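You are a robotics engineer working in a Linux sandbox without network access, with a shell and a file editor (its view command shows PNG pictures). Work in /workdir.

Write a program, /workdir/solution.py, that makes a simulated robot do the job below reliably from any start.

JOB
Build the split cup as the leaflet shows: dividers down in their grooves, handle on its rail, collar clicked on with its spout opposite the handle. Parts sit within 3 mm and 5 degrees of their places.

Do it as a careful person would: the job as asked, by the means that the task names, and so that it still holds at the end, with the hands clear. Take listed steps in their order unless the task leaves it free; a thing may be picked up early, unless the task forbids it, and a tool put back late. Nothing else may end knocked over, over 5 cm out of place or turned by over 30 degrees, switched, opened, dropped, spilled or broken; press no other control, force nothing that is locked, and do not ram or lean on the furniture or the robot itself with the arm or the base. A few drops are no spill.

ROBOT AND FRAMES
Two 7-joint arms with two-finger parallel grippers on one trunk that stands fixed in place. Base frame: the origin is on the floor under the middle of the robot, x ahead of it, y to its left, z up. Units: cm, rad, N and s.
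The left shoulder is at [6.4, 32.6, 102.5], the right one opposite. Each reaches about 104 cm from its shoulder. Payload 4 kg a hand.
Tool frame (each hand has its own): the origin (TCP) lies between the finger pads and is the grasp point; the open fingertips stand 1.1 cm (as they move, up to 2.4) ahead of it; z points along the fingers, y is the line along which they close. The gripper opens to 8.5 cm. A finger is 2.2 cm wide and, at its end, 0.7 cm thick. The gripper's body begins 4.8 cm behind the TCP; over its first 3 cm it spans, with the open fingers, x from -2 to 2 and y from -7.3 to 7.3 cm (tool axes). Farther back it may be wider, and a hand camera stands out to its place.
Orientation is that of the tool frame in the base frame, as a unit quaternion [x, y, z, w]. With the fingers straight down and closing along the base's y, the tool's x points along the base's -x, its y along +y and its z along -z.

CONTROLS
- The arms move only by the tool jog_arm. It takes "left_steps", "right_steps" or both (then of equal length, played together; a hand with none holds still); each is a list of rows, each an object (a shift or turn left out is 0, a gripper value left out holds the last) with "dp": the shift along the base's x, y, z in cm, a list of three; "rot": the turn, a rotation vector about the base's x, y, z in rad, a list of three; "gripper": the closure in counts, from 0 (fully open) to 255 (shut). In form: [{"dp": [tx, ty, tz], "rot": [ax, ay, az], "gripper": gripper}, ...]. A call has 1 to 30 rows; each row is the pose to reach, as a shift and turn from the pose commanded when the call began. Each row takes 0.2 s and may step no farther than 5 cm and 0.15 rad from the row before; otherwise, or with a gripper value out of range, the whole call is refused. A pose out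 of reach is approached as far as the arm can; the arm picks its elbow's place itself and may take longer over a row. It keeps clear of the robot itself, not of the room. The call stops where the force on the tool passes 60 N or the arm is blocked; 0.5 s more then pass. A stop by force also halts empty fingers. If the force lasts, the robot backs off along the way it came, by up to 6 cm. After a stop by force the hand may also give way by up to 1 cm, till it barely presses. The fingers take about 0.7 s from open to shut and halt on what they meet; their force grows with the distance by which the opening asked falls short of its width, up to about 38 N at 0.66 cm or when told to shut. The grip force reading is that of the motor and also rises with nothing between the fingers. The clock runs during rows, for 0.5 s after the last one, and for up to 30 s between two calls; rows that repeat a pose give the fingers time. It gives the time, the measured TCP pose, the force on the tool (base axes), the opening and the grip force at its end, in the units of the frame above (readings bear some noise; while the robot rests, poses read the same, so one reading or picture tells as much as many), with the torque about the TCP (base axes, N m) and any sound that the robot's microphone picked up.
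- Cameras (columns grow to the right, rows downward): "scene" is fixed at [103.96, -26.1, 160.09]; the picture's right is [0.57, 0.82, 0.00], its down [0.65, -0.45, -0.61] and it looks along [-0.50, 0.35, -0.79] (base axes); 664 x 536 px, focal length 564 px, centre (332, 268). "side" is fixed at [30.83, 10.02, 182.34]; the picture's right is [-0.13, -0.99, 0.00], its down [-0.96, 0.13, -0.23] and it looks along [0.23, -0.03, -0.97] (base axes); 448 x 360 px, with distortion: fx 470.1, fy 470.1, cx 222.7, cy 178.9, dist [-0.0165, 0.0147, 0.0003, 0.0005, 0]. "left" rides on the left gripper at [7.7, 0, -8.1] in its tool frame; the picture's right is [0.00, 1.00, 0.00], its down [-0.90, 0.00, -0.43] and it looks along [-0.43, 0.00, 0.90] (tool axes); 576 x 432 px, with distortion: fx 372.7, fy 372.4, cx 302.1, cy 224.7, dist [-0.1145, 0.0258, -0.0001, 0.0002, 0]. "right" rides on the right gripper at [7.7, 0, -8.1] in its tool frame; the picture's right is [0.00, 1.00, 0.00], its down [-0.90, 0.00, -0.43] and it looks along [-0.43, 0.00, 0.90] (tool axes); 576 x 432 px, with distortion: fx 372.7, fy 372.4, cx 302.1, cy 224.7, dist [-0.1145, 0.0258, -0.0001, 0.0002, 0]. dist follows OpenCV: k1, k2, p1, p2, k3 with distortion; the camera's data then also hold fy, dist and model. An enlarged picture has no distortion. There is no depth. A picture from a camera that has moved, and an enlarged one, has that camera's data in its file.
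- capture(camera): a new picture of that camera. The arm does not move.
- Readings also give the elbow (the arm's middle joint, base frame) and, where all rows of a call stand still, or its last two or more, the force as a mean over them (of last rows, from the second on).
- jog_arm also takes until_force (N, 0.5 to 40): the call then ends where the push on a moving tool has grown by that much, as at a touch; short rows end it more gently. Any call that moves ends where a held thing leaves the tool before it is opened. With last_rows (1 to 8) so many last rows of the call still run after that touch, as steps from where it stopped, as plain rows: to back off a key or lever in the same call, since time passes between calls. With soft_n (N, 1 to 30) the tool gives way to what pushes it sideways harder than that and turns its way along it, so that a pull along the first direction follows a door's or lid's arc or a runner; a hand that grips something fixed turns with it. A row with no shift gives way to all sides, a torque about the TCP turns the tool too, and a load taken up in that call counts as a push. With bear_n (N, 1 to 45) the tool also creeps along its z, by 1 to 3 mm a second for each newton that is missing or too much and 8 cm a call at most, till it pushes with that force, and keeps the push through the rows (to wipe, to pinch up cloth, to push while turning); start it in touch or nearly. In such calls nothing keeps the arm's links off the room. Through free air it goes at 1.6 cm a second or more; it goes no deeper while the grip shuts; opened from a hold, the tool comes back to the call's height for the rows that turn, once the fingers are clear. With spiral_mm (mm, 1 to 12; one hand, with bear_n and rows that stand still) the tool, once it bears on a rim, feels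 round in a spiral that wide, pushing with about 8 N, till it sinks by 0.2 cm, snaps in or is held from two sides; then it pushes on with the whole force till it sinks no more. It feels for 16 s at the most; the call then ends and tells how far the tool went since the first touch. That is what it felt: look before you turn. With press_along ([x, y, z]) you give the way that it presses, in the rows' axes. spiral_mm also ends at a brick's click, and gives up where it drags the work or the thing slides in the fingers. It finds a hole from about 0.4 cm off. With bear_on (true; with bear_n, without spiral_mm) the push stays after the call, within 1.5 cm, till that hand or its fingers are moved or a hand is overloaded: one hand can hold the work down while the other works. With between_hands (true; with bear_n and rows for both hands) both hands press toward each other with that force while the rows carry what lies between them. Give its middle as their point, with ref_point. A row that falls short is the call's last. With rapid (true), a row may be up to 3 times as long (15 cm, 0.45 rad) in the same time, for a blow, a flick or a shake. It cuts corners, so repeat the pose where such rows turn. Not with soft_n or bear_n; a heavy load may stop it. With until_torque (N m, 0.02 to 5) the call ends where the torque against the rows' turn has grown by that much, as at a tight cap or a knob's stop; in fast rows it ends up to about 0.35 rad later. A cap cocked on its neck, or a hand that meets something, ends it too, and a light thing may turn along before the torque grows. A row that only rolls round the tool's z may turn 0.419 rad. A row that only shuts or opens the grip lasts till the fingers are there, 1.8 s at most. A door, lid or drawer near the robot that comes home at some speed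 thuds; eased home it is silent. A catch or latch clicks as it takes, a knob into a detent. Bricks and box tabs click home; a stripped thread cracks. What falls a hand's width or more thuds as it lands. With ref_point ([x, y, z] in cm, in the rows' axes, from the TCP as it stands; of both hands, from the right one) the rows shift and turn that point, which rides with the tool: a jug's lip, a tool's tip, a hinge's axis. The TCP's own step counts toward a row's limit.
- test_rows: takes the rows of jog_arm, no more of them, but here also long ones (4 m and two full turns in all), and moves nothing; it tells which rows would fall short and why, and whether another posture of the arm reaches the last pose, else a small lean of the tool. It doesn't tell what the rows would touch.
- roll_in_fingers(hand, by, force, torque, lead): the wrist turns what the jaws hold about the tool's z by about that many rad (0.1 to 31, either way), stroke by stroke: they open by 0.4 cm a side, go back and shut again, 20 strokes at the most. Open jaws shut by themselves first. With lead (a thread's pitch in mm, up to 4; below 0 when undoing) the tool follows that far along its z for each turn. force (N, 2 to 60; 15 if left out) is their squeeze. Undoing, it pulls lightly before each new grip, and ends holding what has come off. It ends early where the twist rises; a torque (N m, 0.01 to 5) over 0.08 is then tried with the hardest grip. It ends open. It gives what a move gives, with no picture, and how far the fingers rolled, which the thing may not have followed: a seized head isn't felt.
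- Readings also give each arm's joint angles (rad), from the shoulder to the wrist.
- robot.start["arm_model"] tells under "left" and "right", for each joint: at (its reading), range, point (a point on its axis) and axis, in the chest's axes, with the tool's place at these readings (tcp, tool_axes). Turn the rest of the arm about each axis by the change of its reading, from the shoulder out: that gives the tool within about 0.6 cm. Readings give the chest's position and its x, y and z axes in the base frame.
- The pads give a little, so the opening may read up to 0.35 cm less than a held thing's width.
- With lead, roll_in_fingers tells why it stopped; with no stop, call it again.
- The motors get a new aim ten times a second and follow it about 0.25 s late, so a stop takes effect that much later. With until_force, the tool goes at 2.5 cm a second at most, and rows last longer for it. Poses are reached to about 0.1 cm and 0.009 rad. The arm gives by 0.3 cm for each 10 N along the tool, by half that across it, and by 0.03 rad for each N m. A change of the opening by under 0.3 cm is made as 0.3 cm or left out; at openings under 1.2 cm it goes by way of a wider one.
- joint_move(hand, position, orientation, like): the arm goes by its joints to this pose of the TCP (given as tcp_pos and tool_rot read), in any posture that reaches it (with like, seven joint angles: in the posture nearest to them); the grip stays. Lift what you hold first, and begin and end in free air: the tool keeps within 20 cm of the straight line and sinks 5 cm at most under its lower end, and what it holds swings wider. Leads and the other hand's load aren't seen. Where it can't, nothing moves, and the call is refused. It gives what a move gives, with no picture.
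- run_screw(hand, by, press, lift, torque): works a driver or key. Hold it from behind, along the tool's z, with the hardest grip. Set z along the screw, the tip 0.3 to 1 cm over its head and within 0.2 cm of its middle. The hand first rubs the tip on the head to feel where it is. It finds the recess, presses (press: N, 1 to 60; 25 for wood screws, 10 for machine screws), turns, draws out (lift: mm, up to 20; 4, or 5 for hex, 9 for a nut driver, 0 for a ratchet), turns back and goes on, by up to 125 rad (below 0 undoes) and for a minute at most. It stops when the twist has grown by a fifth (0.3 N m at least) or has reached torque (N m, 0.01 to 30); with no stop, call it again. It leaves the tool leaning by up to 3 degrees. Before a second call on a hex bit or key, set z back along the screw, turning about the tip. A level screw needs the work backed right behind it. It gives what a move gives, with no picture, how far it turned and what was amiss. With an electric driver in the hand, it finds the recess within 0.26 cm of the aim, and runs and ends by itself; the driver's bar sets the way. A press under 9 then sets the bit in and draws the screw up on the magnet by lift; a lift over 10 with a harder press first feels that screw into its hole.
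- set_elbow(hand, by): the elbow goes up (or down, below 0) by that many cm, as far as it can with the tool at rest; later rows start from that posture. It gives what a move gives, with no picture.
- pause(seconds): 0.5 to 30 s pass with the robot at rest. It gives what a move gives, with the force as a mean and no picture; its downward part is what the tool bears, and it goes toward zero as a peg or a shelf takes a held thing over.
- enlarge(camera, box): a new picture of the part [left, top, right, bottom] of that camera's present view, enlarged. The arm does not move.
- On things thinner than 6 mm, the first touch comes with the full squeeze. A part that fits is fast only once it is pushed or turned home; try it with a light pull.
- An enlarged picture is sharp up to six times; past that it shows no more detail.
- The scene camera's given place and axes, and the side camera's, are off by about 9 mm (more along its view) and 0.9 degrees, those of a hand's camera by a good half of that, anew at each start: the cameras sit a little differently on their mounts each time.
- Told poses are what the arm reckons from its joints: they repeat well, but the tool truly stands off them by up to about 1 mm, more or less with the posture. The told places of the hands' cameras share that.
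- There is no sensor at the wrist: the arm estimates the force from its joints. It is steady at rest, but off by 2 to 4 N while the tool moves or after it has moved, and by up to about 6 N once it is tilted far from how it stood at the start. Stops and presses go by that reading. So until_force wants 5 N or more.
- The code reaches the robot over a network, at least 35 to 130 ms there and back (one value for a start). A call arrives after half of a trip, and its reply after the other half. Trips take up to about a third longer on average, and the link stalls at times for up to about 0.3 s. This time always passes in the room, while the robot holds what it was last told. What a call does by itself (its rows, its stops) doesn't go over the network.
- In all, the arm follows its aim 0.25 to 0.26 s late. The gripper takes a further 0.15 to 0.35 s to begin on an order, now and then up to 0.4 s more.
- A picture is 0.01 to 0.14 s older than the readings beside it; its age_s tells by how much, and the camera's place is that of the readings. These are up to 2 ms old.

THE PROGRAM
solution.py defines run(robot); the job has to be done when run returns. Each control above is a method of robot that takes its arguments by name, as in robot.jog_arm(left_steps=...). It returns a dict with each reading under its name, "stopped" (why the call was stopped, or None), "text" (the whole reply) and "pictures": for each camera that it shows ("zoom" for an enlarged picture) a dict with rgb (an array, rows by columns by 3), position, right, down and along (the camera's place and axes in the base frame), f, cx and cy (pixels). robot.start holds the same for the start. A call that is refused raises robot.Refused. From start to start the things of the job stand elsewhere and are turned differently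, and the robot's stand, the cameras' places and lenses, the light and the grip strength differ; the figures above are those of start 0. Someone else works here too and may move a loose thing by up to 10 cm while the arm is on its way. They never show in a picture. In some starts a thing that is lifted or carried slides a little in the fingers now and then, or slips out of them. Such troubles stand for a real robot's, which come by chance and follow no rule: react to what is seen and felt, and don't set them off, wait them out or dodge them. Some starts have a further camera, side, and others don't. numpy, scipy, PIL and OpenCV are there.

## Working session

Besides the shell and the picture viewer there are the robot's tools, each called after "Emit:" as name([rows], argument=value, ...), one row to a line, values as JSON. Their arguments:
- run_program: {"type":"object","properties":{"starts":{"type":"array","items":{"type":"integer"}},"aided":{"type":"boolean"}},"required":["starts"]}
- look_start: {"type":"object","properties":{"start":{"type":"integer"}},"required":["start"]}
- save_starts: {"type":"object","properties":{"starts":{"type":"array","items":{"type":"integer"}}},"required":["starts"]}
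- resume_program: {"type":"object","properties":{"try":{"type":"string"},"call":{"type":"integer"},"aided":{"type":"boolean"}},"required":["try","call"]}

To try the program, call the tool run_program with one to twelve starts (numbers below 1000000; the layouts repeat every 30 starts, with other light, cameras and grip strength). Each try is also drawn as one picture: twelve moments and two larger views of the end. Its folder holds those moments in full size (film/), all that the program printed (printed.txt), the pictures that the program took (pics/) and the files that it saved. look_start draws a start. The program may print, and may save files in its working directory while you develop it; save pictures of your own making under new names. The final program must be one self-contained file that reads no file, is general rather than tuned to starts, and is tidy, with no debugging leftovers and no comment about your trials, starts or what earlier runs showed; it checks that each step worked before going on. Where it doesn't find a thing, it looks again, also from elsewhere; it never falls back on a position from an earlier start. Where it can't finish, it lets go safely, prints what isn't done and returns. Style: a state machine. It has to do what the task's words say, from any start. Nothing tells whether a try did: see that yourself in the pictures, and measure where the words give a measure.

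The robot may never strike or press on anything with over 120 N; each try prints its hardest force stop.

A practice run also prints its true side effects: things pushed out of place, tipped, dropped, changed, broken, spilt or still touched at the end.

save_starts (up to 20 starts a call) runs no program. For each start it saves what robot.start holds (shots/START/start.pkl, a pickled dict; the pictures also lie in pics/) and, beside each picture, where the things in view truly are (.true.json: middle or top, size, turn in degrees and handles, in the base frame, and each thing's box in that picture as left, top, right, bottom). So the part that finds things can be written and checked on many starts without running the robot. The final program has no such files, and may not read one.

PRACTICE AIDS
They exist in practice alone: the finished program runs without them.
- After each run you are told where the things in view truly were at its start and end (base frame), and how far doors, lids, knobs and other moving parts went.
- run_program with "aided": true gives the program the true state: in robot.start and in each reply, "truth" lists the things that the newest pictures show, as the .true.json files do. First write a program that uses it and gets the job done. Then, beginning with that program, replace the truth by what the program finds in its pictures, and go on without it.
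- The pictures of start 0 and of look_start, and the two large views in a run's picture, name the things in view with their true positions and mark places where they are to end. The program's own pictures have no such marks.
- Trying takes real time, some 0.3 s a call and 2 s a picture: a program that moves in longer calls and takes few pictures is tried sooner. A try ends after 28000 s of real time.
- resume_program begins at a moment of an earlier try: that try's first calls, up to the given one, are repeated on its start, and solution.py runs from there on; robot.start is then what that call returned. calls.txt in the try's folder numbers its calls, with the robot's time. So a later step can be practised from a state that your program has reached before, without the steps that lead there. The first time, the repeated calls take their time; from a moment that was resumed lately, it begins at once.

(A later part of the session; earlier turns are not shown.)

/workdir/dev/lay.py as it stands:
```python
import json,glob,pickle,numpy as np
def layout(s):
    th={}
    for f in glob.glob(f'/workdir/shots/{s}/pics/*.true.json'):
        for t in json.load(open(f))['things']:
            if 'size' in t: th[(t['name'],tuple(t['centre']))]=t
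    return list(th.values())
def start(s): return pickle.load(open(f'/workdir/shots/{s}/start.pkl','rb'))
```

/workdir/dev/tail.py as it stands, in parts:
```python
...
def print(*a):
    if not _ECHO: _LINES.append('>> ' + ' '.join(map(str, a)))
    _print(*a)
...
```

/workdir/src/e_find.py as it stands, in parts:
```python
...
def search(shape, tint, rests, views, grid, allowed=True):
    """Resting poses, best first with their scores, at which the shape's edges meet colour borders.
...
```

View /tmp/m.png

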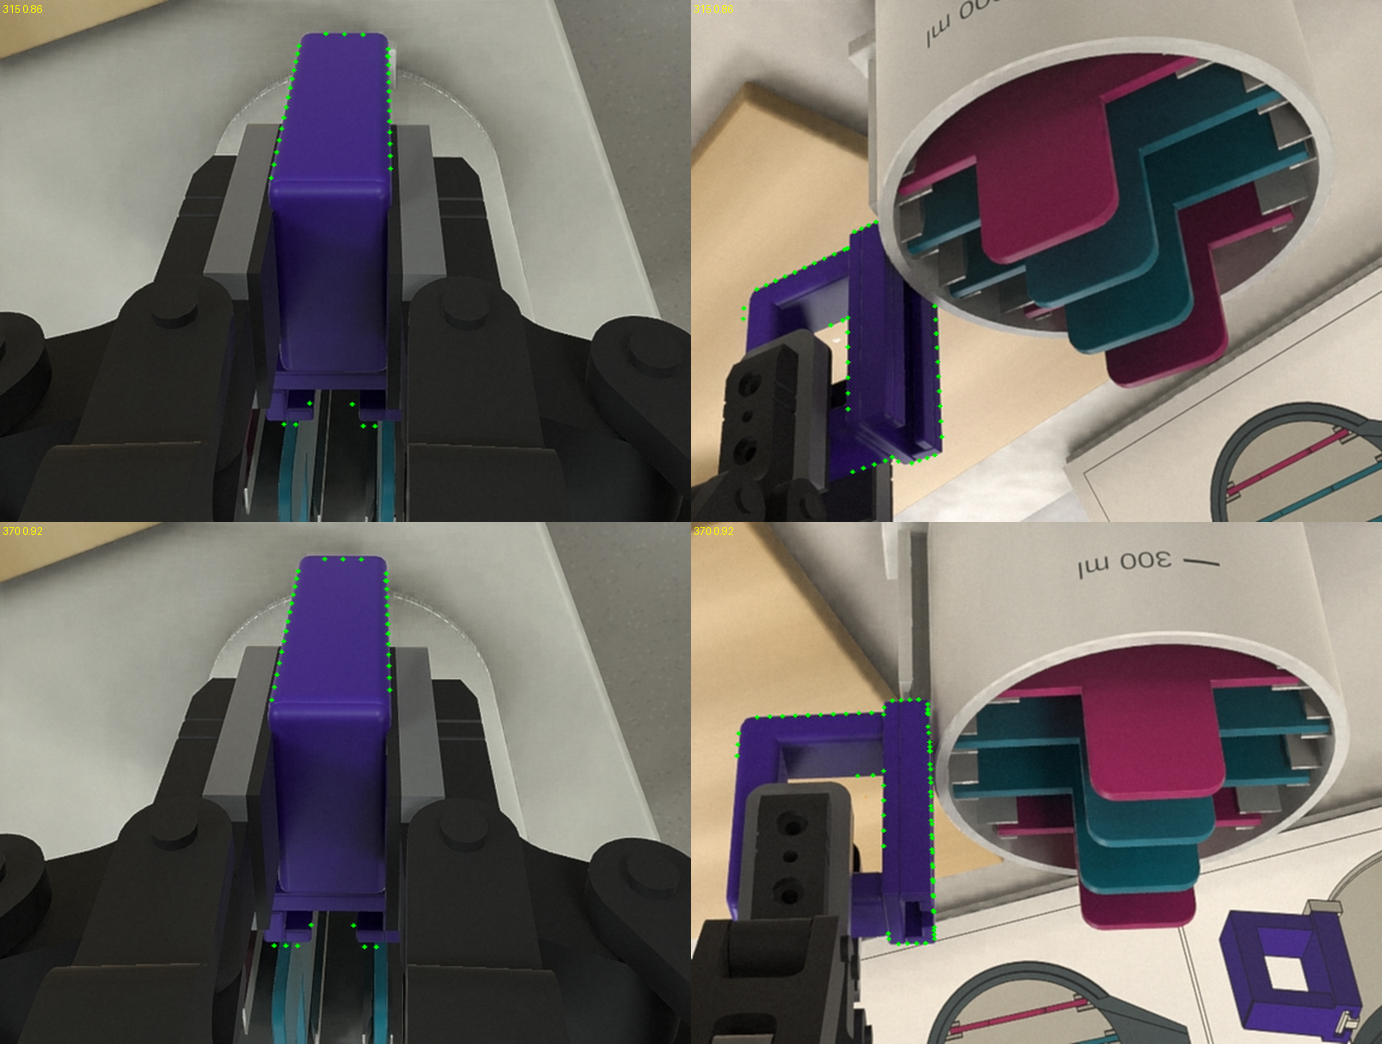

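```bash
cd /workdir && for s in 51 59 95; do echo "=== $s"; grep -E "table|loose|plan |setback|set down|press plan|not done" runs/025_start$s/notes.txt | cut -c1-200 | head -34; done; python3 dev/lay.py 2>/dev/null | head -40
```

```text
=== 51
[28] table 75.0 edge 59.777723160807824 foot 82.77772316080782
[52] table 75.96443612034052 edge 59.51472838878665 foot 83.31472838878665
[52] plan left 0.09 grasp t [ 0.   -4.34  8.6 ] r [180.   0.   0.] goal [66.51  7.   75.96] yaw -115.0 tilt 0.0
[64] set down True t [-0.02  0.01  0.06] r [ 0.1  -0.06 -0.16] 0.4
[101] loose teal divider [(0.87)] [68.27 23.73 76.81] yaw 89.7 tilt 0.2 <off [ 0.06  0.01 -0.09] -0.3 true tilt 0>
[101] plan left 3.63 grasp t [-0.   0.  11.2] r [  0. 180.   0.] goal [67.42  6.63 76.45] yaw -114.9 tilt 0.0
[140] loose teal divider [(0.86)] [76.81 35.35 76.71] yaw 89.7 tilt 0.1 <off [ 0.1   0.06 -0.19] -0.3 true tilt 0>
[140] plan left 4.82 grasp t [-0.    0.08 11.2 ] r [  0.   179.94  -4.71] goal [65.71  7.4  76.36] yaw -114.4 tilt 0.0
[183] loose pink divider [(0.85)] [68.78 35.39 76.77] yaw 89.2 tilt 0.1 <off [ 0.08  0.09 -0.13] 0.2 true tilt 0>
>> setback in locate: the pink divider cannot be taken as it lies
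[210] table 76.04736436749276 edge 59.16090345557298 foot 83.36090345557298
[222] table 75.96022052004105 edge 59.11238111108504 foot 83.31238111108505
[228] loose pink divider [(0.85)] [68.78 35.41 76.77] yaw 89.2 tilt 0.1 <off [ 0.07  0.11 -0.13] 0.2 true tilt 0>
>> setback in locate: the pink divider cannot be taken as it lies
[256] table 75.96022052004105 edge 59.11238111108504 foot 83.31238111108505
[268] table 75.96422439580735 edge 59.11461049898678 foot 83.31461049898678
[274] loose pink divider [(0.85)] [68.78 35.38 76.76] yaw 89.2 tilt 0.1 <off [ 0.07  0.08 -0.14] 0.2 true tilt 0>
>> setback in locate: the pink divider cannot be taken as it lies
[301] table 75.96422439580735 edge 59.11461049898678 foot 83.31461049898678
[314] table 75.94592997633038 edge 59.50442402971757 foot 83.30442402971757
[320] loose pink divider [(0.85)] [68.78 35.38 76.78] yaw 89.2 tilt 0.1 <off [ 0.08  0.08 -0.12] 0.2 true tilt 0>
>> setback in locate: the pink divider cannot be taken as it lies
[345] table 75.94592997633038 edge 59.50442402971757 foot 83.30442402971757
[357] table 75.9382868407971 edge 59.500168274823125 foot 83.30016827482312
[363] loose pink divider [(0.85)] [68.82 35.41 76.74] yaw 89.2 tilt 0.1 <off [ 0.11  0.11 -0.16] 0.2 true tilt 0>
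>> setback in locate: the pink divider cannot be taken as it lies
>> not done: pink divider not in place, pink divider not in place, handle not in place, collar not in place, collar not clicked on
=== 59
[28] table 74.0 edge 59.18643250567861 foot 80.98643250567861
[52] table 75.95487697085495 edge 59.55191361713883 foot 82.15191361713883
[52] plan left 0.36 grasp t [-0.23 -4.34  8.57] r [179.01   0.    18.82] goal [66.55  0.   75.95] yaw -115.0 tilt 0.0
[64] set down False t [-0.03 -0.03 -0.04] r [-0.44  0.02  0.16] 0.48
[101] loose teal divider [(0.86)] [66.44 20.46 76.79] yaw 89.4 tilt 0.1 <off [ 0.04 -0.03 -0.11] -0.6 true tilt 0>
[101] plan right 5.59 grasp t [-0.7   0.07 11.02] r [ -0.99 151.95  -3.98] goal [67.33 -0.32 76.43] yaw 65.3 tilt 0.0
[149] loose teal divider [(0.88)] [75.46 31.98 76.74] yaw 89.7 tilt 0.1 <off [ 0.06 -0.02 -0.16] -0.3 true tilt 0>
[149] plan left 1.72 grasp t [-0.    0.08 11.2 ] r [  0.   179.94  -4.71] goal [67.55 21.   76.93] yaw 30.0 tilt 0.0
[160] set down True t [ 0.02 -0.05  2.17] r [-0.08  0.14 -0.09] 0.24
[172] loose teal divider [(0.01), (0.02), (0.02), (0.04), (0.01), (0.02), (0.05), (0.01), (0.01), (0.01)] [71.96 29.33 76.72] yaw -16.5 tilt 96.0 <off [ 3.02 24.49 -5.54] -81.5 true tilt 0>
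[175] loose teal divider [(0.06), (0.03), (0.14), (0.03), (0.06), (0.03), (0.04), (0.06), (0.07), (0.03)] [71.05 19.11 76.2 ] yaw 179.8 tilt 87.5 <off [ 3.67 24.6  -5.27] -65.2 true tilt 0>
[179] loose teal divider [(0.05), (0.2), (0.02), (0.01), (0.09), (0.01), (0.04), (0.01), (0.0), (0.03)] [71.07 17.79 77.72] yaw 179.8 tilt 85.8 <off [ 3.69 23.27 -3.59] -65.2 true tilt 0>
>> setback in locate: the teal divider is not where it was
[205] table 76.02550815044255 edge 59.194023328858194 foot 82.1940233288582
[214] table 76.04973529900556 edge 59.20846734986601 foot 82.20846734986601
>> setback in locate: the teal divider was not found
[239] table 76.04973529900556 edge 59.20846734986601 foot 82.20846734986601
[248] table 76.03183051458672 edge 59.19779266887274 foot 82.19779266887274
>> setback in locate: the teal divider was not found
[275] table 76.03183051458672 edge 59.19779266887274 foot 82.19779266887274
[284] table 76.02559723150932 edge 59.19407643823655 foot 82.19407643823655
>> setback in locate: the teal divider was not found
[309] table 76.02559723150932 edge 59.19407643823655 foot 82.19407643823655
[320] table 76.05525094243654 edge 59.211755729816346 foot 82.21175572981635
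>> setback in locate: the teal divider was not found
>> not done: teal divider not in place, pink divider not in place, pink divider not in place, handle not in place, collar not in place, collar not clicked on
=== 95
[28] table 76.0 edge 59.67601151018062 foot 82.27601151018062
[52] table 75.98160921073504 edge 59.26539406278515 foot 82.26539406278515
[52] plan left 0.0 grasp t [ 0.   -4.34  8.6 ] r [180.   0.   0.] goal [66.27 15.   75.98] yaw -115.0 tilt 0.0
[64] set down False t [0.01 0.07 0.02] r [ 0.19 -0.12 -0.07] 0.41
[101] loose teal divider [(0.88)] [66.85 34.   76.79] yaw 85.2 tilt 0.1 <off [ 0.04  0.   -0.11] 0.2 true tilt 0>
[101] plan left 0.15 grasp t [-0.   0.  11.2] r [  0. 180.   0.] goal [67.5  14.46 76.38] yaw -114.9 tilt 0.0
[141] loose teal divider [(0.87)] [76.25 44.95 76.71] yaw 85.1 tilt 0.2 <off [ 0.06  0.07 -0.19] 0.1 true tilt 0>
[141] plan left 2.03 grasp t [-0.26  0.08 11.17] r [176.34   0.4   15.43] goal [65.85 15.19 76.4 ] yaw 65.2 tilt 0.0
[181] loose pink divider [(0.87)] [68.23 45.59 76.78] yaw -95.6 tilt 0.1 <off [ 0.03 -0.01 -0.12] -0.6 true tilt 0>
[181] plan left 1.56 grasp t [-0.26  0.   11.18] r [  0. 170.   0.] goal [69.18 13.65 76.38] yaw 65.6 tilt 0.0
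[221] loose pink divider [(0.62), (0.35), (0.29), (0.21), (0.32), (0.09), (0.14), (0.02), (0.1), (0.13)] [76.25 33.52 76.68] yaw 86.3 tilt 3.8 <off [ 0.32  0.13 -0.23] 1.3 true tilt 0>
[221] plan left 0.79 grasp t [-0.   0.  11.2] r [  0. 180.   0.] goal [64.12 15.87 76.35] yaw -113.0 tilt 0.0
[263] loose handle [(0.97)] [75.99  4.13 76.78] yaw -171.2 tilt 0.3 <off [ 0.09 -0.01 -0.13] -0.2 true tilt 0>
[263] plan left 0.62 grasp t [2.48 0.   4.94] r [179.32  -0.   -15.69] goal [64.84 10.03 77.4 ] yaw -112.6 tilt 0.0
>> setback in insert: the handle did not go all the way down
[360] loose collar [(0.98)] [ 74.03 -17.93  76.79] yaw 25.8 tilt 9.9 <off [ 0.   -0.04 -0.03] -0.2 true tilt 10>
[360] plan right 1.33 grasp t [-4.22 -0.85  4.36] r [136.66 -95.69  24.1 ] goal [66.67 14.96 83.26] yaw 68.5 tilt 0.0
[394] press plan [(inf), (inf), (inf), (inf), (inf), (inf), (inf), (inf), (inf), (inf)] ['t [3.65 3.65 4.88] r [158.27  65.56 -25.07]', 't [-3.51 -3.51  4.94] r [-64.23 155.06   7.32]']
>> setback in press: the collar cannot be reached to press it home
[421] table 75.97229547907565 edge 59.26001702025998 foot 82.26001702025998
[434] table 76.0862550796487 edge 59.32580865360758 foot 82.32580865360758
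[434] press plan [(inf), (inf), (inf), (inf), (inf), (inf), (inf), (inf), (inf), (inf)] ['t [3.65 3.65 4.88] r [158.27  65.56 -25.07]', 't [-3.51 -3.51  4.94] r [-64.23 155.06   7.32]']
>> setback in press: the collar cannot be reached to press it home
[461] table 76.0862550796487 edge 59.32580865360758 foot 82.32580865360758
[473] table 76.10010370865437 edge 59.33380380204025 foot 82.33380380204025
[473] press plan [(inf), (inf), (inf), (inf), (inf), (inf), (inf), (inf), (inf), (inf)] ['t [3.65 3.65 4.88] r [158.27  65.56 -25.07]', 't [-3.51 -3.51  4.94] r [-64.23 155.06   7.32]']
>> setback in press: the collar cannot be reached to press it home
[501] table 76.10010370865437 edge 59.33380380204025 foot 82.33380380204025
[514] table 76.08012722403025 edge 59.32227089436634 foot 82.32227089436634
[514] press plan [(inf), (inf), (inf), (inf), (inf), (inf), (inf), (inf), (inf), (inf)] ['t [3.65 3.65 4.88] r [158.27  65.56 -25.07]', 't [-3.51 -3.51  4.94] r [-64.23 155.06   7.32]']
>> setback in press: the collar cannot be reached to press it home
>> not done: collar not clicked on
```

```bash
cd /workdir && cat dev/inhand.py; for r in runs/02[45]_start*; do echo "$r $(grep -m1 'gripped' $r/notes.txt | cut -c1-40) | slides: $(grep '] held' $r/notes.txt | python3 -c "
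import sys,re,numpy as np
o=[]
for l in sys.stdin:
    m=re.search(r'\[(\d+)\] held (\S+) moved t \[(.*?)\] r \[(.*?)\]',l); t=np.array(m[3].split(),float); r=np.array(m[4].split(),float)
    if np.linalg.norm(t)>0.33 or np.linalg.norm(r)>2.5: o.append(f'{m[1]}:{t[2]}/{np.linalg.norm(r):.0f}')
print(' '.join(o))") | slips: $(grep -c 'slipped out' $r/notes.txt)"; done; grep -h "\] cup " runs/02[45]*/notes.txt | awk '{print $3}' | sort -n | head -30 | tr '\n' ' '
```

```text
"""python3 dev/inhand.py RUN a-b hand name: true middle of a thing in the tool frame after each call."""
import sys,pickle,numpy as np
from scipy.spatial.transform import Rotation as R
np.set_printoptions(suppress=True,precision=2,linewidth=170)
start,log=pickle.load(open(f'/workdir/runs/{sys.argv[1]}/rec.pkl','rb'))
a,b=map(int,sys.argv[2].split('-')); h=sys.argv[3]
for i in range(a,b+1):
    n,k,r=log[i-1]
    if not isinstance(r,dict) or 't' not in r: continue
    p=np.array(r[h+'_tcp_pos']); M=R.from_quat(r[h+'_tool_rot']).as_matrix()
    T=[t for t in r.get('truth') or [] if sys.argv[4] in t['name']]
    s=''
    if T:
        t=min(T,key=lambda t:np.linalg.norm(p-t['centre'])); s=f"in hand {(np.array(t['centre'])-p)@M} true {t['centre']} yaw {t.get('yaw')} tilt {t.get('tilt')}"
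    rows=k.get(h+'_steps') or []
    print(i,n,len(rows),'t',r['t'],'tcp',p,'gap',r[h+'_finger_gap'],'F',r[h+'_gripper_force'],s,(r['stopped'] or '')[:40], np.array(rows[-1].get('dp',[0,0,0])) if rows else '',np.array(rows[-1].get('rot',[0,0,0])) if rows else '')
runs/024_start1 [50] gripped 0.39 27.9 [-0.1 -1.3 -0.7] | slides: 351:-0.41/0 | slips: 1
runs/024_start10 [47] gripped 0.39 37.4 [-3.2  0.6 -1.7] | slides:  | slips: 0
runs/024_start11 [49] gripped 0.4 29.1 [-0.8  0.6  0.2] | slides:  | slips: 0
runs/024_start12 [101] gripped 0.48 28.9 [ 1.5  0.1 -2.1] | slides:  | slips: 0
runs/024_start14 [48] gripped 0.41 35.8 [-0.4 -1.2  0.6] | slides:  | slips: 0
runs/024_start2 [49] gripped 0.39 29.5 [0.4 0.2 1.1] | slides:  | slips: 0
runs/024_start3 [47] gripped 0.4 40.6 [ 0.7 -0.3 -0.2] | slides:  | slips: 0
runs/024_start4 [48] gripped 0.4 38.3 [ 0.3  0.1 -0.1] | slides:  | slips: 0
runs/024_start6 [98] gripped 0.41 28.5 [ 0.8 -1.6  0.5] | slides: 271:-0.37/0 | slips: 1
runs/024_start7 [46] gripped 0.48 28.5 [-0.6 -1.7  1.2] | slides: 141:-0.45/0 309:-0.36/4 | slips: 1
runs/024_start8 [88] gripped 0.43 36.6 [-1.3  2.1  1. ] | slides:  | slips: 0
runs/024_start9 [47] gripped 0.4 39.8 [-0.2  0.8  2.1] | slides:  | slips: 0
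runs/025_start10 [56] gripped 0.39 37.1 [-1.   0.3  1.5] | slides:  | slips: 0
runs/025_start3 [56] gripped 0.4 40.0 [-0.5 -0.7 -0.2] | slides:  | slips: 0
runs/025_start42 [116] gripped 0.4 38.6 [ 3.1  1.3 -0.3] | slides:  | slips: 0
runs/025_start49 [61] gripped 0.4 41.1 [2.3 0.8 4.3] | slides:  | slips: 0
runs/025_start51 [60] gripped 0.4 34.8 [-0.1  1.6  0.2] | slides:  | slips: 0
runs/025_start52 [60] gripped 0.4 34.4 [ 0.6 -0.4  2.8] | slides:  | slips: 1
runs/025_start58 [102] gripped 0.4 27.8 [ 2.4 -1.5  1.6] | slides:  | slips: 0
runs/025_start59 [60] gripped 0.48 30.4 [ 0.7 -0.7 -0.2] | slides:  | slips: 0
runs/025_start6 [59] gripped 0.41 28.6 [ 0.6 -0.5  2. ] | slides: 256:-0.47/0 296:-0.48/1 386:-0.38/4 | slips: 4
runs/025_start60 [60] gripped 0.4 30.5 [0.4 0.2 2.6] | slides:  | slips: 0
runs/025_start8 [59] gripped 0.4 36.4 [-0.6  1.2  2.6] | slides:  | slips: 0
runs/025_start95 [60] gripped 0.41 37.2 [0.2 0.9 1.6] | slides: 201:-0.32/1 332:-0.61/0 | slips: 0
0.39 0.39 0.4 0.42 0.44 0.52 0.52 0.52 0.54 0.56 0.56 0.56 0.57 0.57 0.6 0.61 0.61 0.62 0.62 0.62 0.63 0.63 0.64 0.64 0.64 0.64 0.64 0.65 0.65 0.65 
```

```bash
cd /workdir && grep -E "STATE (pick|align)|gripped|slipped|left the tool" runs/025_start6/notes.txt | cut -c1-170; tail -12 runs/025_start6/printed.txt; ls runs/025_start6
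```

```text
[52] STATE pick cup t 83.0
[59] gripped 0.41 28.6 [ 0.6 -0.5  2. ]
[104] STATE pick teal divider t 161.5
[111] gripped 0.24 26.7 [0.6 2.6 2.1]
[112] STATE align teal divider t 171.8
[145] STATE pick teal divider t 219.5
[152] gripped 0.24 25.6 [-1.4  1.1  2. ]
[153] STATE align teal divider t 229.8
[185] STATE pick pink divider t 274.5
[192] gripped 0.24 26.2 [-0.3 -1.2  0.5]
[193]    ! jog_arm ['stopped in row 5 (left hand): the held thing left the tool; the commanded pose is now the measured one']
>> setback in pick: the pink divider has slipped out of the fingers
[237] STATE pick pink divider t 339.3
[244] gripped 0.24 26.7 [-0.3 -2.4  0.5]
[245] STATE align pink divider t 350.1
[277] STATE pick pink divider t 387.9
[285] gripped 0.24 26.5 [-0.1 -1.   0.8]
[286] STATE align pink divider t 399.4
[318] STATE pick handle t 448.2
[327] gripped 1.6 32.1 [ 1.2 -1.2 -0.9]
[328] STATE align handle t 465.1
[374] STATE align handle t 515.5
[413] STATE pick collar t 572.5
[421] gripped 0.48 29.1 [ 1.6 -0.3  0.5]
[422] STATE align collar t 592.1
[426]    ! jog_arm ['heard: thud', 'stopped in row 15 (right hand): the held thing left the tool; the commanded pose is now the measured one']
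>> setback in align: the collar has slipped out of the fingers
[474] STATE pick collar t 660.8
[486] gripped 0.48 29.3 [1.  0.3 0.3]
[487] STATE align collar t 682.1
[489]    ! jog_arm ['stopped in row 4 (left hand): the held thing left the tool; the commanded pose is now the measured one']
>> setback in align: the collar has slipped out of the fingers
[532] STATE pick collar t 742.0
[539] gripped 0.48 29.2 [-0.5 -0.2  2. ]
[540] STATE align collar t 757.3
[542]    ! jog_arm ['stopped in row 4 (left hand): the held thing left the tool; the commanded pose is now the measured one']
>> setback in align: the collar has slipped out of the fingers
setback in pick: the pink divider has slipped out of the fingers
setback in insert: the handle did not enter
setback in align: the collar has slipped out of the fingers
setback in align: the collar has slipped out of the fingers
setback in align: the collar has slipped out of the fingers
not done: collar not in place, collar not clicked on
cpu 90
calls.txt
film
film.png
notes.txt
pics
printed.txt
rec.pkl
solution.py
```

```bash
cd /workdir && python3 dev/inhand.py 025_start6 420-427 right collar | cut -c1-250; python3 dev/inhand.py 025_start6 485-490 left collar| cut -c1-250;  python3 dev/inhand.py 025_start6 538-543 left collar| cut -c1-250; python3 dev/inhand.py 024_start6 379-385 right collar| cut -c1-250; echo; python3 dev/inhand.py 025_start6 244-262 left pink | cut -c1-250; echo; grep -E "gripped|lifted" runs/024_start7/notes.txt runs/024_start1/notes.txt | cut -c1-100
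```

```text
420 jog_arm 8 t 588.7 tcp [ 68.76 -12.39  80.97] gap 1.73 F 0.1 in hand [0.04 5.28 2.76] true [63.5, -12.7, 78.2] yaw 3.0 tilt 0  [ 0.01 -0.01 -4.  ] [-0.  0.  0.]
421 jog_arm 3 t 590.5 tcp [ 68.76 -12.39  80.96] gap 0.48 F 29.1 in hand [0.05 5.18 2.75] true [63.6, -12.7, 78.2] yaw 4.0 tilt 0  [0 0 0] [0 0 0]
422 jog_arm 5 t 592.1 tcp [ 68.75 -12.47  83.89] gap 0.44 F 29.3 in hand [-0.03  5.16  2.78] true [63.6, -12.7, 81.1] yaw 4.0 tilt 0  [0.  0.  2.9] [-0.  0. -0.]
423 set_elbow 0 t 594.0 tcp [ 68.76 -12.46  83.89] gap 0.44 F 29.2 in hand [-0.02  5.17  2.78] true [63.6, -12.7, 81.1] yaw 4.0 tilt 0   
425 jog_arm 4 t 595.6 tcp [ 68.72 -12.51  96.02] gap 0.44 F 29.2 in hand [0.02 5.24 2.71] true [63.5, -12.8, 93.3] yaw 4.0 tilt 0  [ 0.   0.  12.1] [-0.  0.  0.]
426 jog_arm 20 t 599.1 tcp [62.94 -2.89 95.98] gap 0.0 F 24.6 in hand [ 2.92  2.5  17.8 ] true [66.6, -4.3, 78.2] yaw 107.0 tilt 0 stopped in row 15 (right hand): the held [-8.12 13.37  0.  ] [-0.   0.   2.6]
485 jog_arm 9 t 678.7 tcp [65.06  0.68 80.97] gap 1.73 F 0.0 in hand [-0.08 -5.22  2.76] true [66.6, -4.3, 78.2] yaw 107.0 tilt 0  [-0.   -0.01 -4.  ] [-0.  0. -0.]
486 jog_arm 3 t 680.5 tcp [65.07  0.67 81.  ] gap 0.48 F 29.3 in hand [ 0.02 -5.18  2.79] true [66.5, -4.3, 78.2] yaw 106.0 tilt 0  [0 0 0] [0 0 0]
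487 jog_arm 5 t 682.1 tcp [65.05  0.61 83.82] gap 0.48 F 29.3 in hand [ 0.02 -5.22  2.81] true [66.5, -4.4, 81.0] yaw 106.0 tilt 0  [0.  0.  2.9] [ 0.  0. -0.]
489 jog_arm 4 t 683.9 tcp [65.05  0.64 96.03] gap 0.0 F 24.9 in hand [-0.01  3.47 17.84] true [64.0, 4.0, 78.2] yaw 106.0 tilt 1 stopped in row 4 (left hand): the held t [ 0.    0.   12.13] [ 0.  0. -0.]
538 jog_arm 8 t 753.1 tcp [65.56  8.83 81.1 ] gap 1.63 F 0.0 in hand [0.61 5.02 2.89] true [64.1, 4.0, 78.2] yaw 106.0 tilt 0  [ 0.01  0.   -4.  ] [ 0. -0.  0.]
539 jog_arm 3 t 754.9 tcp [65.55  8.84 81.09] gap 0.48 F 29.2 in hand [0.59 4.93 2.87] true [64.1, 4.1, 78.2] yaw 106.0 tilt 0  [0 0 0] [0 0 0]
540 jog_arm 5 t 757.3 tcp [65.5   8.79 83.89] gap 0.48 F 29.1 in hand [0.57 5.   2.87] true [64.0, 4.0, 81.0] yaw 106.0 tilt 0  [0.  0.  2.9] [ 0. -0. -0.]
542 jog_arm 4 t 759.0 tcp [65.5   8.84 95.57] gap 0.0 F 26.0 in hand [ 0.21 -1.56 17.68] true [66.4, 10.2, 77.9] yaw 109.0 tilt 6 stopped in row 4 (left hand): the held t [ 0.    0.   12.09] [0. 0. 0.]
379 jog_arm 1 t 545.8 tcp [ 68.78 -12.4   84.97] gap 1.63 F 0.1 in hand [-0.04 -5.29  6.77] true [63.5, -12.7, 78.2] yaw 3.0 tilt 0  [-0.01  0.01  0.02] [ 0.  0. -0.]
380 jog_arm 8 t 548.0 tcp [ 68.77 -12.39  80.97] gap 1.63 F 0.1 in hand [-0.03 -5.28  2.77] true [63.5, -12.7, 78.2] yaw 3.0 tilt 0  [ 0.01  0.01 -4.  ] [-0. -0.  0.]
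381 jog_arm 3 t 549.6 tcp [ 68.78 -12.4   80.98] gap 0.48 F 29.3 in hand [-0.03 -5.19  2.78] true [63.6, -12.7, 78.2] yaw 4.0 tilt 0  [0 0 0] [0 0 0]
382 jog_arm 5 t 551.4 tcp [ 68.81 -12.33  83.95] gap 0.44 F 28.1 in hand [-0.01 -5.12  2.84] true [63.7, -12.6, 81.1] yaw 4.0 tilt 0  [0.  0.  2.9] [ 0. -0.  0.]
384 jog_arm 4 t 553.0 tcp [ 68.74 -12.38  94.61] gap 0.0 F 25.5 in hand [-0.   -4.95 16.41] true [63.8, -12.6, 78.2] yaw 3.0 tilt 0 stopped in row 4 (right hand): the held  [ 0.    0.   12.14] [-0. -0.  0.]
385 jog_arm 0 t 553.8 tcp [ 68.76 -12.4   94.59] gap 0.0 F 25.2 in hand [ 0.02 -4.96 16.39] true [63.8, -12.6, 78.2] yaw 3.0 tilt 0   

244 jog_arm 3 t 348.5 tcp [58.09 40.34 88.06] gap 0.24 F 26.7 in hand [0.06 0.04 5.86] true [58.2, 40.3, 82.2] yaw -90.0 tilt 1  [0 0 0] [0 0 0]
245 jog_arm 5 t 350.1 tcp [58.12 40.35 90.98] gap 0.24 F 26.1 in hand [0.07 0.07 5.88] true [58.2, 40.3, 85.1] yaw -90.0 tilt 1  [0.  0.  2.9] [-0.  0. -0.]
247 jog_arm 3 t 352.4 tcp [ 58.1   40.35 101.96] gap 0.24 F 25.7 in hand [0.05 0.02 5.86] true [58.2, 40.3, 96.1] yaw -90.0 tilt 1  [ 0.    0.   11.09] [-0.  0. -0.]
248 jog_arm 7 t 354.4 tcp [ 59.25  12.68 101.85] gap 0.24 F 26.1 in hand [ 0.09 -0.    6.35] true [59.2, 12.6, 95.5] yaw -114.0 tilt 0  [  1.16 -27.59   0.  ] [ 0.    0.02 -0.41]
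249 jog_arm 1 t 355.2 tcp [ 59.32  12.79 102.06] gap 0.24 F 26.1 in hand [ 0.08 -0.03  6.36] true [59.3, 12.7, 95.7] yaw -114.0 tilt 0  [0.02 0.07 0.17] [-0. -0.  0.]
250 jog_arm 1 t 356.0 tcp [59.27 12.87 98.9 ] gap 0.24 F 26.4 in hand [0.09 0.05 6.4 ] true [59.2, 12.8, 92.5] yaw -114.0 tilt 0  [ 0.   0.  -3.3] [ 0. -0.  0.]
251 jog_arm 1 t 357.5 tcp [59.3  12.69 98.69] gap 0.24 F 26.4 in hand [ 0.06 -0.03  6.39] true [59.3, 12.6, 92.3] yaw -114.0 tilt 0  [-0.   -0.12 -0.18] [0. 0. 0.]
252 jog_arm 0 t 358.7 tcp [59.3  12.69 98.67] gap 0.24 F 26.5 in hand [ 0.07 -0.04  6.37] true [59.3, 12.6, 92.3] yaw -114.0 tilt 0   
254 jog_arm 0 t 362.6 tcp [59.28 12.7  98.68] gap 0.24 F 26.6 in hand [0.02 0.07 6.38] true [59.2, 12.7, 92.3] yaw -114.0 tilt 0   
257 jog_arm 1 t 364.0 tcp [59.28 12.66 99.13] gap 0.24 F 25.7 in hand [0.07 0.05 6.33] true [59.2, 12.6, 92.8] yaw -113.0 tilt 0  [-0.02 -0.    0.42] [0.   0.   0.01]
258 jog_arm 5 t 365.6 tcp [59.25 12.7  96.61] gap 0.24 F 25.6 in hand [ 0.1  -0.    6.31] true [59.2, 12.6, 90.3] yaw -113.0 tilt 0  [ 0.  -0.  -2.5] [ 0. -0. -0.]
261 jog_arm 1 t 367.0 tcp [59.24 12.68 96.64] gap 0.24 F 26.1 in hand [0.07 0.01 6.34] true [59.2, 12.6, 90.3] yaw -113.0 tilt 0  [0.01 0.02 0.02] [-0. -0.  0.]
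262 jog_arm 12 t 370.0 tcp [59.24 12.72 94.85] gap 0.24 F 26.3 in hand [0.02 0.02 6.35] true [59.2, 12.7, 88.5] yaw -113.0 tilt 0  [ 0.  -0.  -1.8] [-0.  0.  0.]

runs/024_start7/notes.txt:[46] gripped 0.48 28.5 [-0.6 -1.7  1.2]
runs/024_start7/notes.txt:[47] lifted 0.48 [-0.4 -1.4 -2.4]
runs/024_start7/notes.txt:[93] gripped 0.23 24.7 [-2.1  0.1  2. ]
runs/024_start7/notes.txt:[94] lifted 0.23 [-2.1 -1.2  0.6]
runs/024_start7/notes.txt:[130] gripped 0.23 25.2 [-2.  -1.3  1.7]
runs/024_start7/notes.txt:[131] lifted 0.23 [-2.5 -1.2 -0.8]
runs/024_start7/notes.txt:[170] gripped 0.23 25.3 [-0.7 -0.5  0.8]
runs/024_start7/notes.txt:[171] lifted 0.23 [ 0.4 -0.9 -1.1]
runs/024_start7/notes.txt:[207] gripped 0.23 24.8 [-1.5 -0.4  1.6]
runs/024_start7/notes.txt:[208] lifted 0.36 [-1.8 -1.1  0. ]
runs/024_start7/notes.txt:[261] gripped 0.23 25.5 [-1.1 -1.   0. ]
runs/024_start7/notes.txt:[262] lifted 0.23 [-0.8 -0.2  0.2]
runs/024_start7/notes.txt:[300] gripped 1.6 30.9 [ 0.  -0.5  0. ]
runs/024_start7/notes.txt:[301] lifted 1.6 [-0.4 -1.5 -1. ]
runs/024_start7/notes.txt:[341] gripped 0.48 27.7 [ 0.6 -2.1  1. ]
runs/024_start7/notes.txt:[342] lifted 0.44 [-1.1 -1.4  0.5]
runs/024_start1/notes.txt:[50] gripped 0.39 27.9 [-0.1 -1.3 -0.7]
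runs/024_start1/notes.txt:[51] lifted 0.39 [-1.3  0.  -2.7]
runs/024_start1/notes.txt:[96] gripped 0.23 24.6 [-1.2  1.4 -0.2]
runs/024_start1/notes.txt:[97] lifted 0.23 [-0.2  1.2 -1.6]
runs/024_start1/notes.txt:[135] gripped 0.23 24.8 [ 0.1 -1.  -0.5]
runs/024_start1/notes.txt:[228] gripped 0.23 25.1 [-1.4  0.7  0.6]
runs/024_start1/notes.txt:[229] lifted 0.23 [-0.9 -0.8 -2.8]
runs/024_start1/notes.txt:[266] gripped 0.23 25.2 [-0.9  0.2  1.1]
runs/024_start1/notes.txt:[267] lifted 0.23 [-0.2 -0.2 -2.6]
runs/024_start1/notes.txt:[340] gripped 0.23 25.2 [-0.5 -0.5  1.5]
runs/024_start1/notes.txt:[341] lifted 0.23 [ 0.8 -0.4 -2. ]
```

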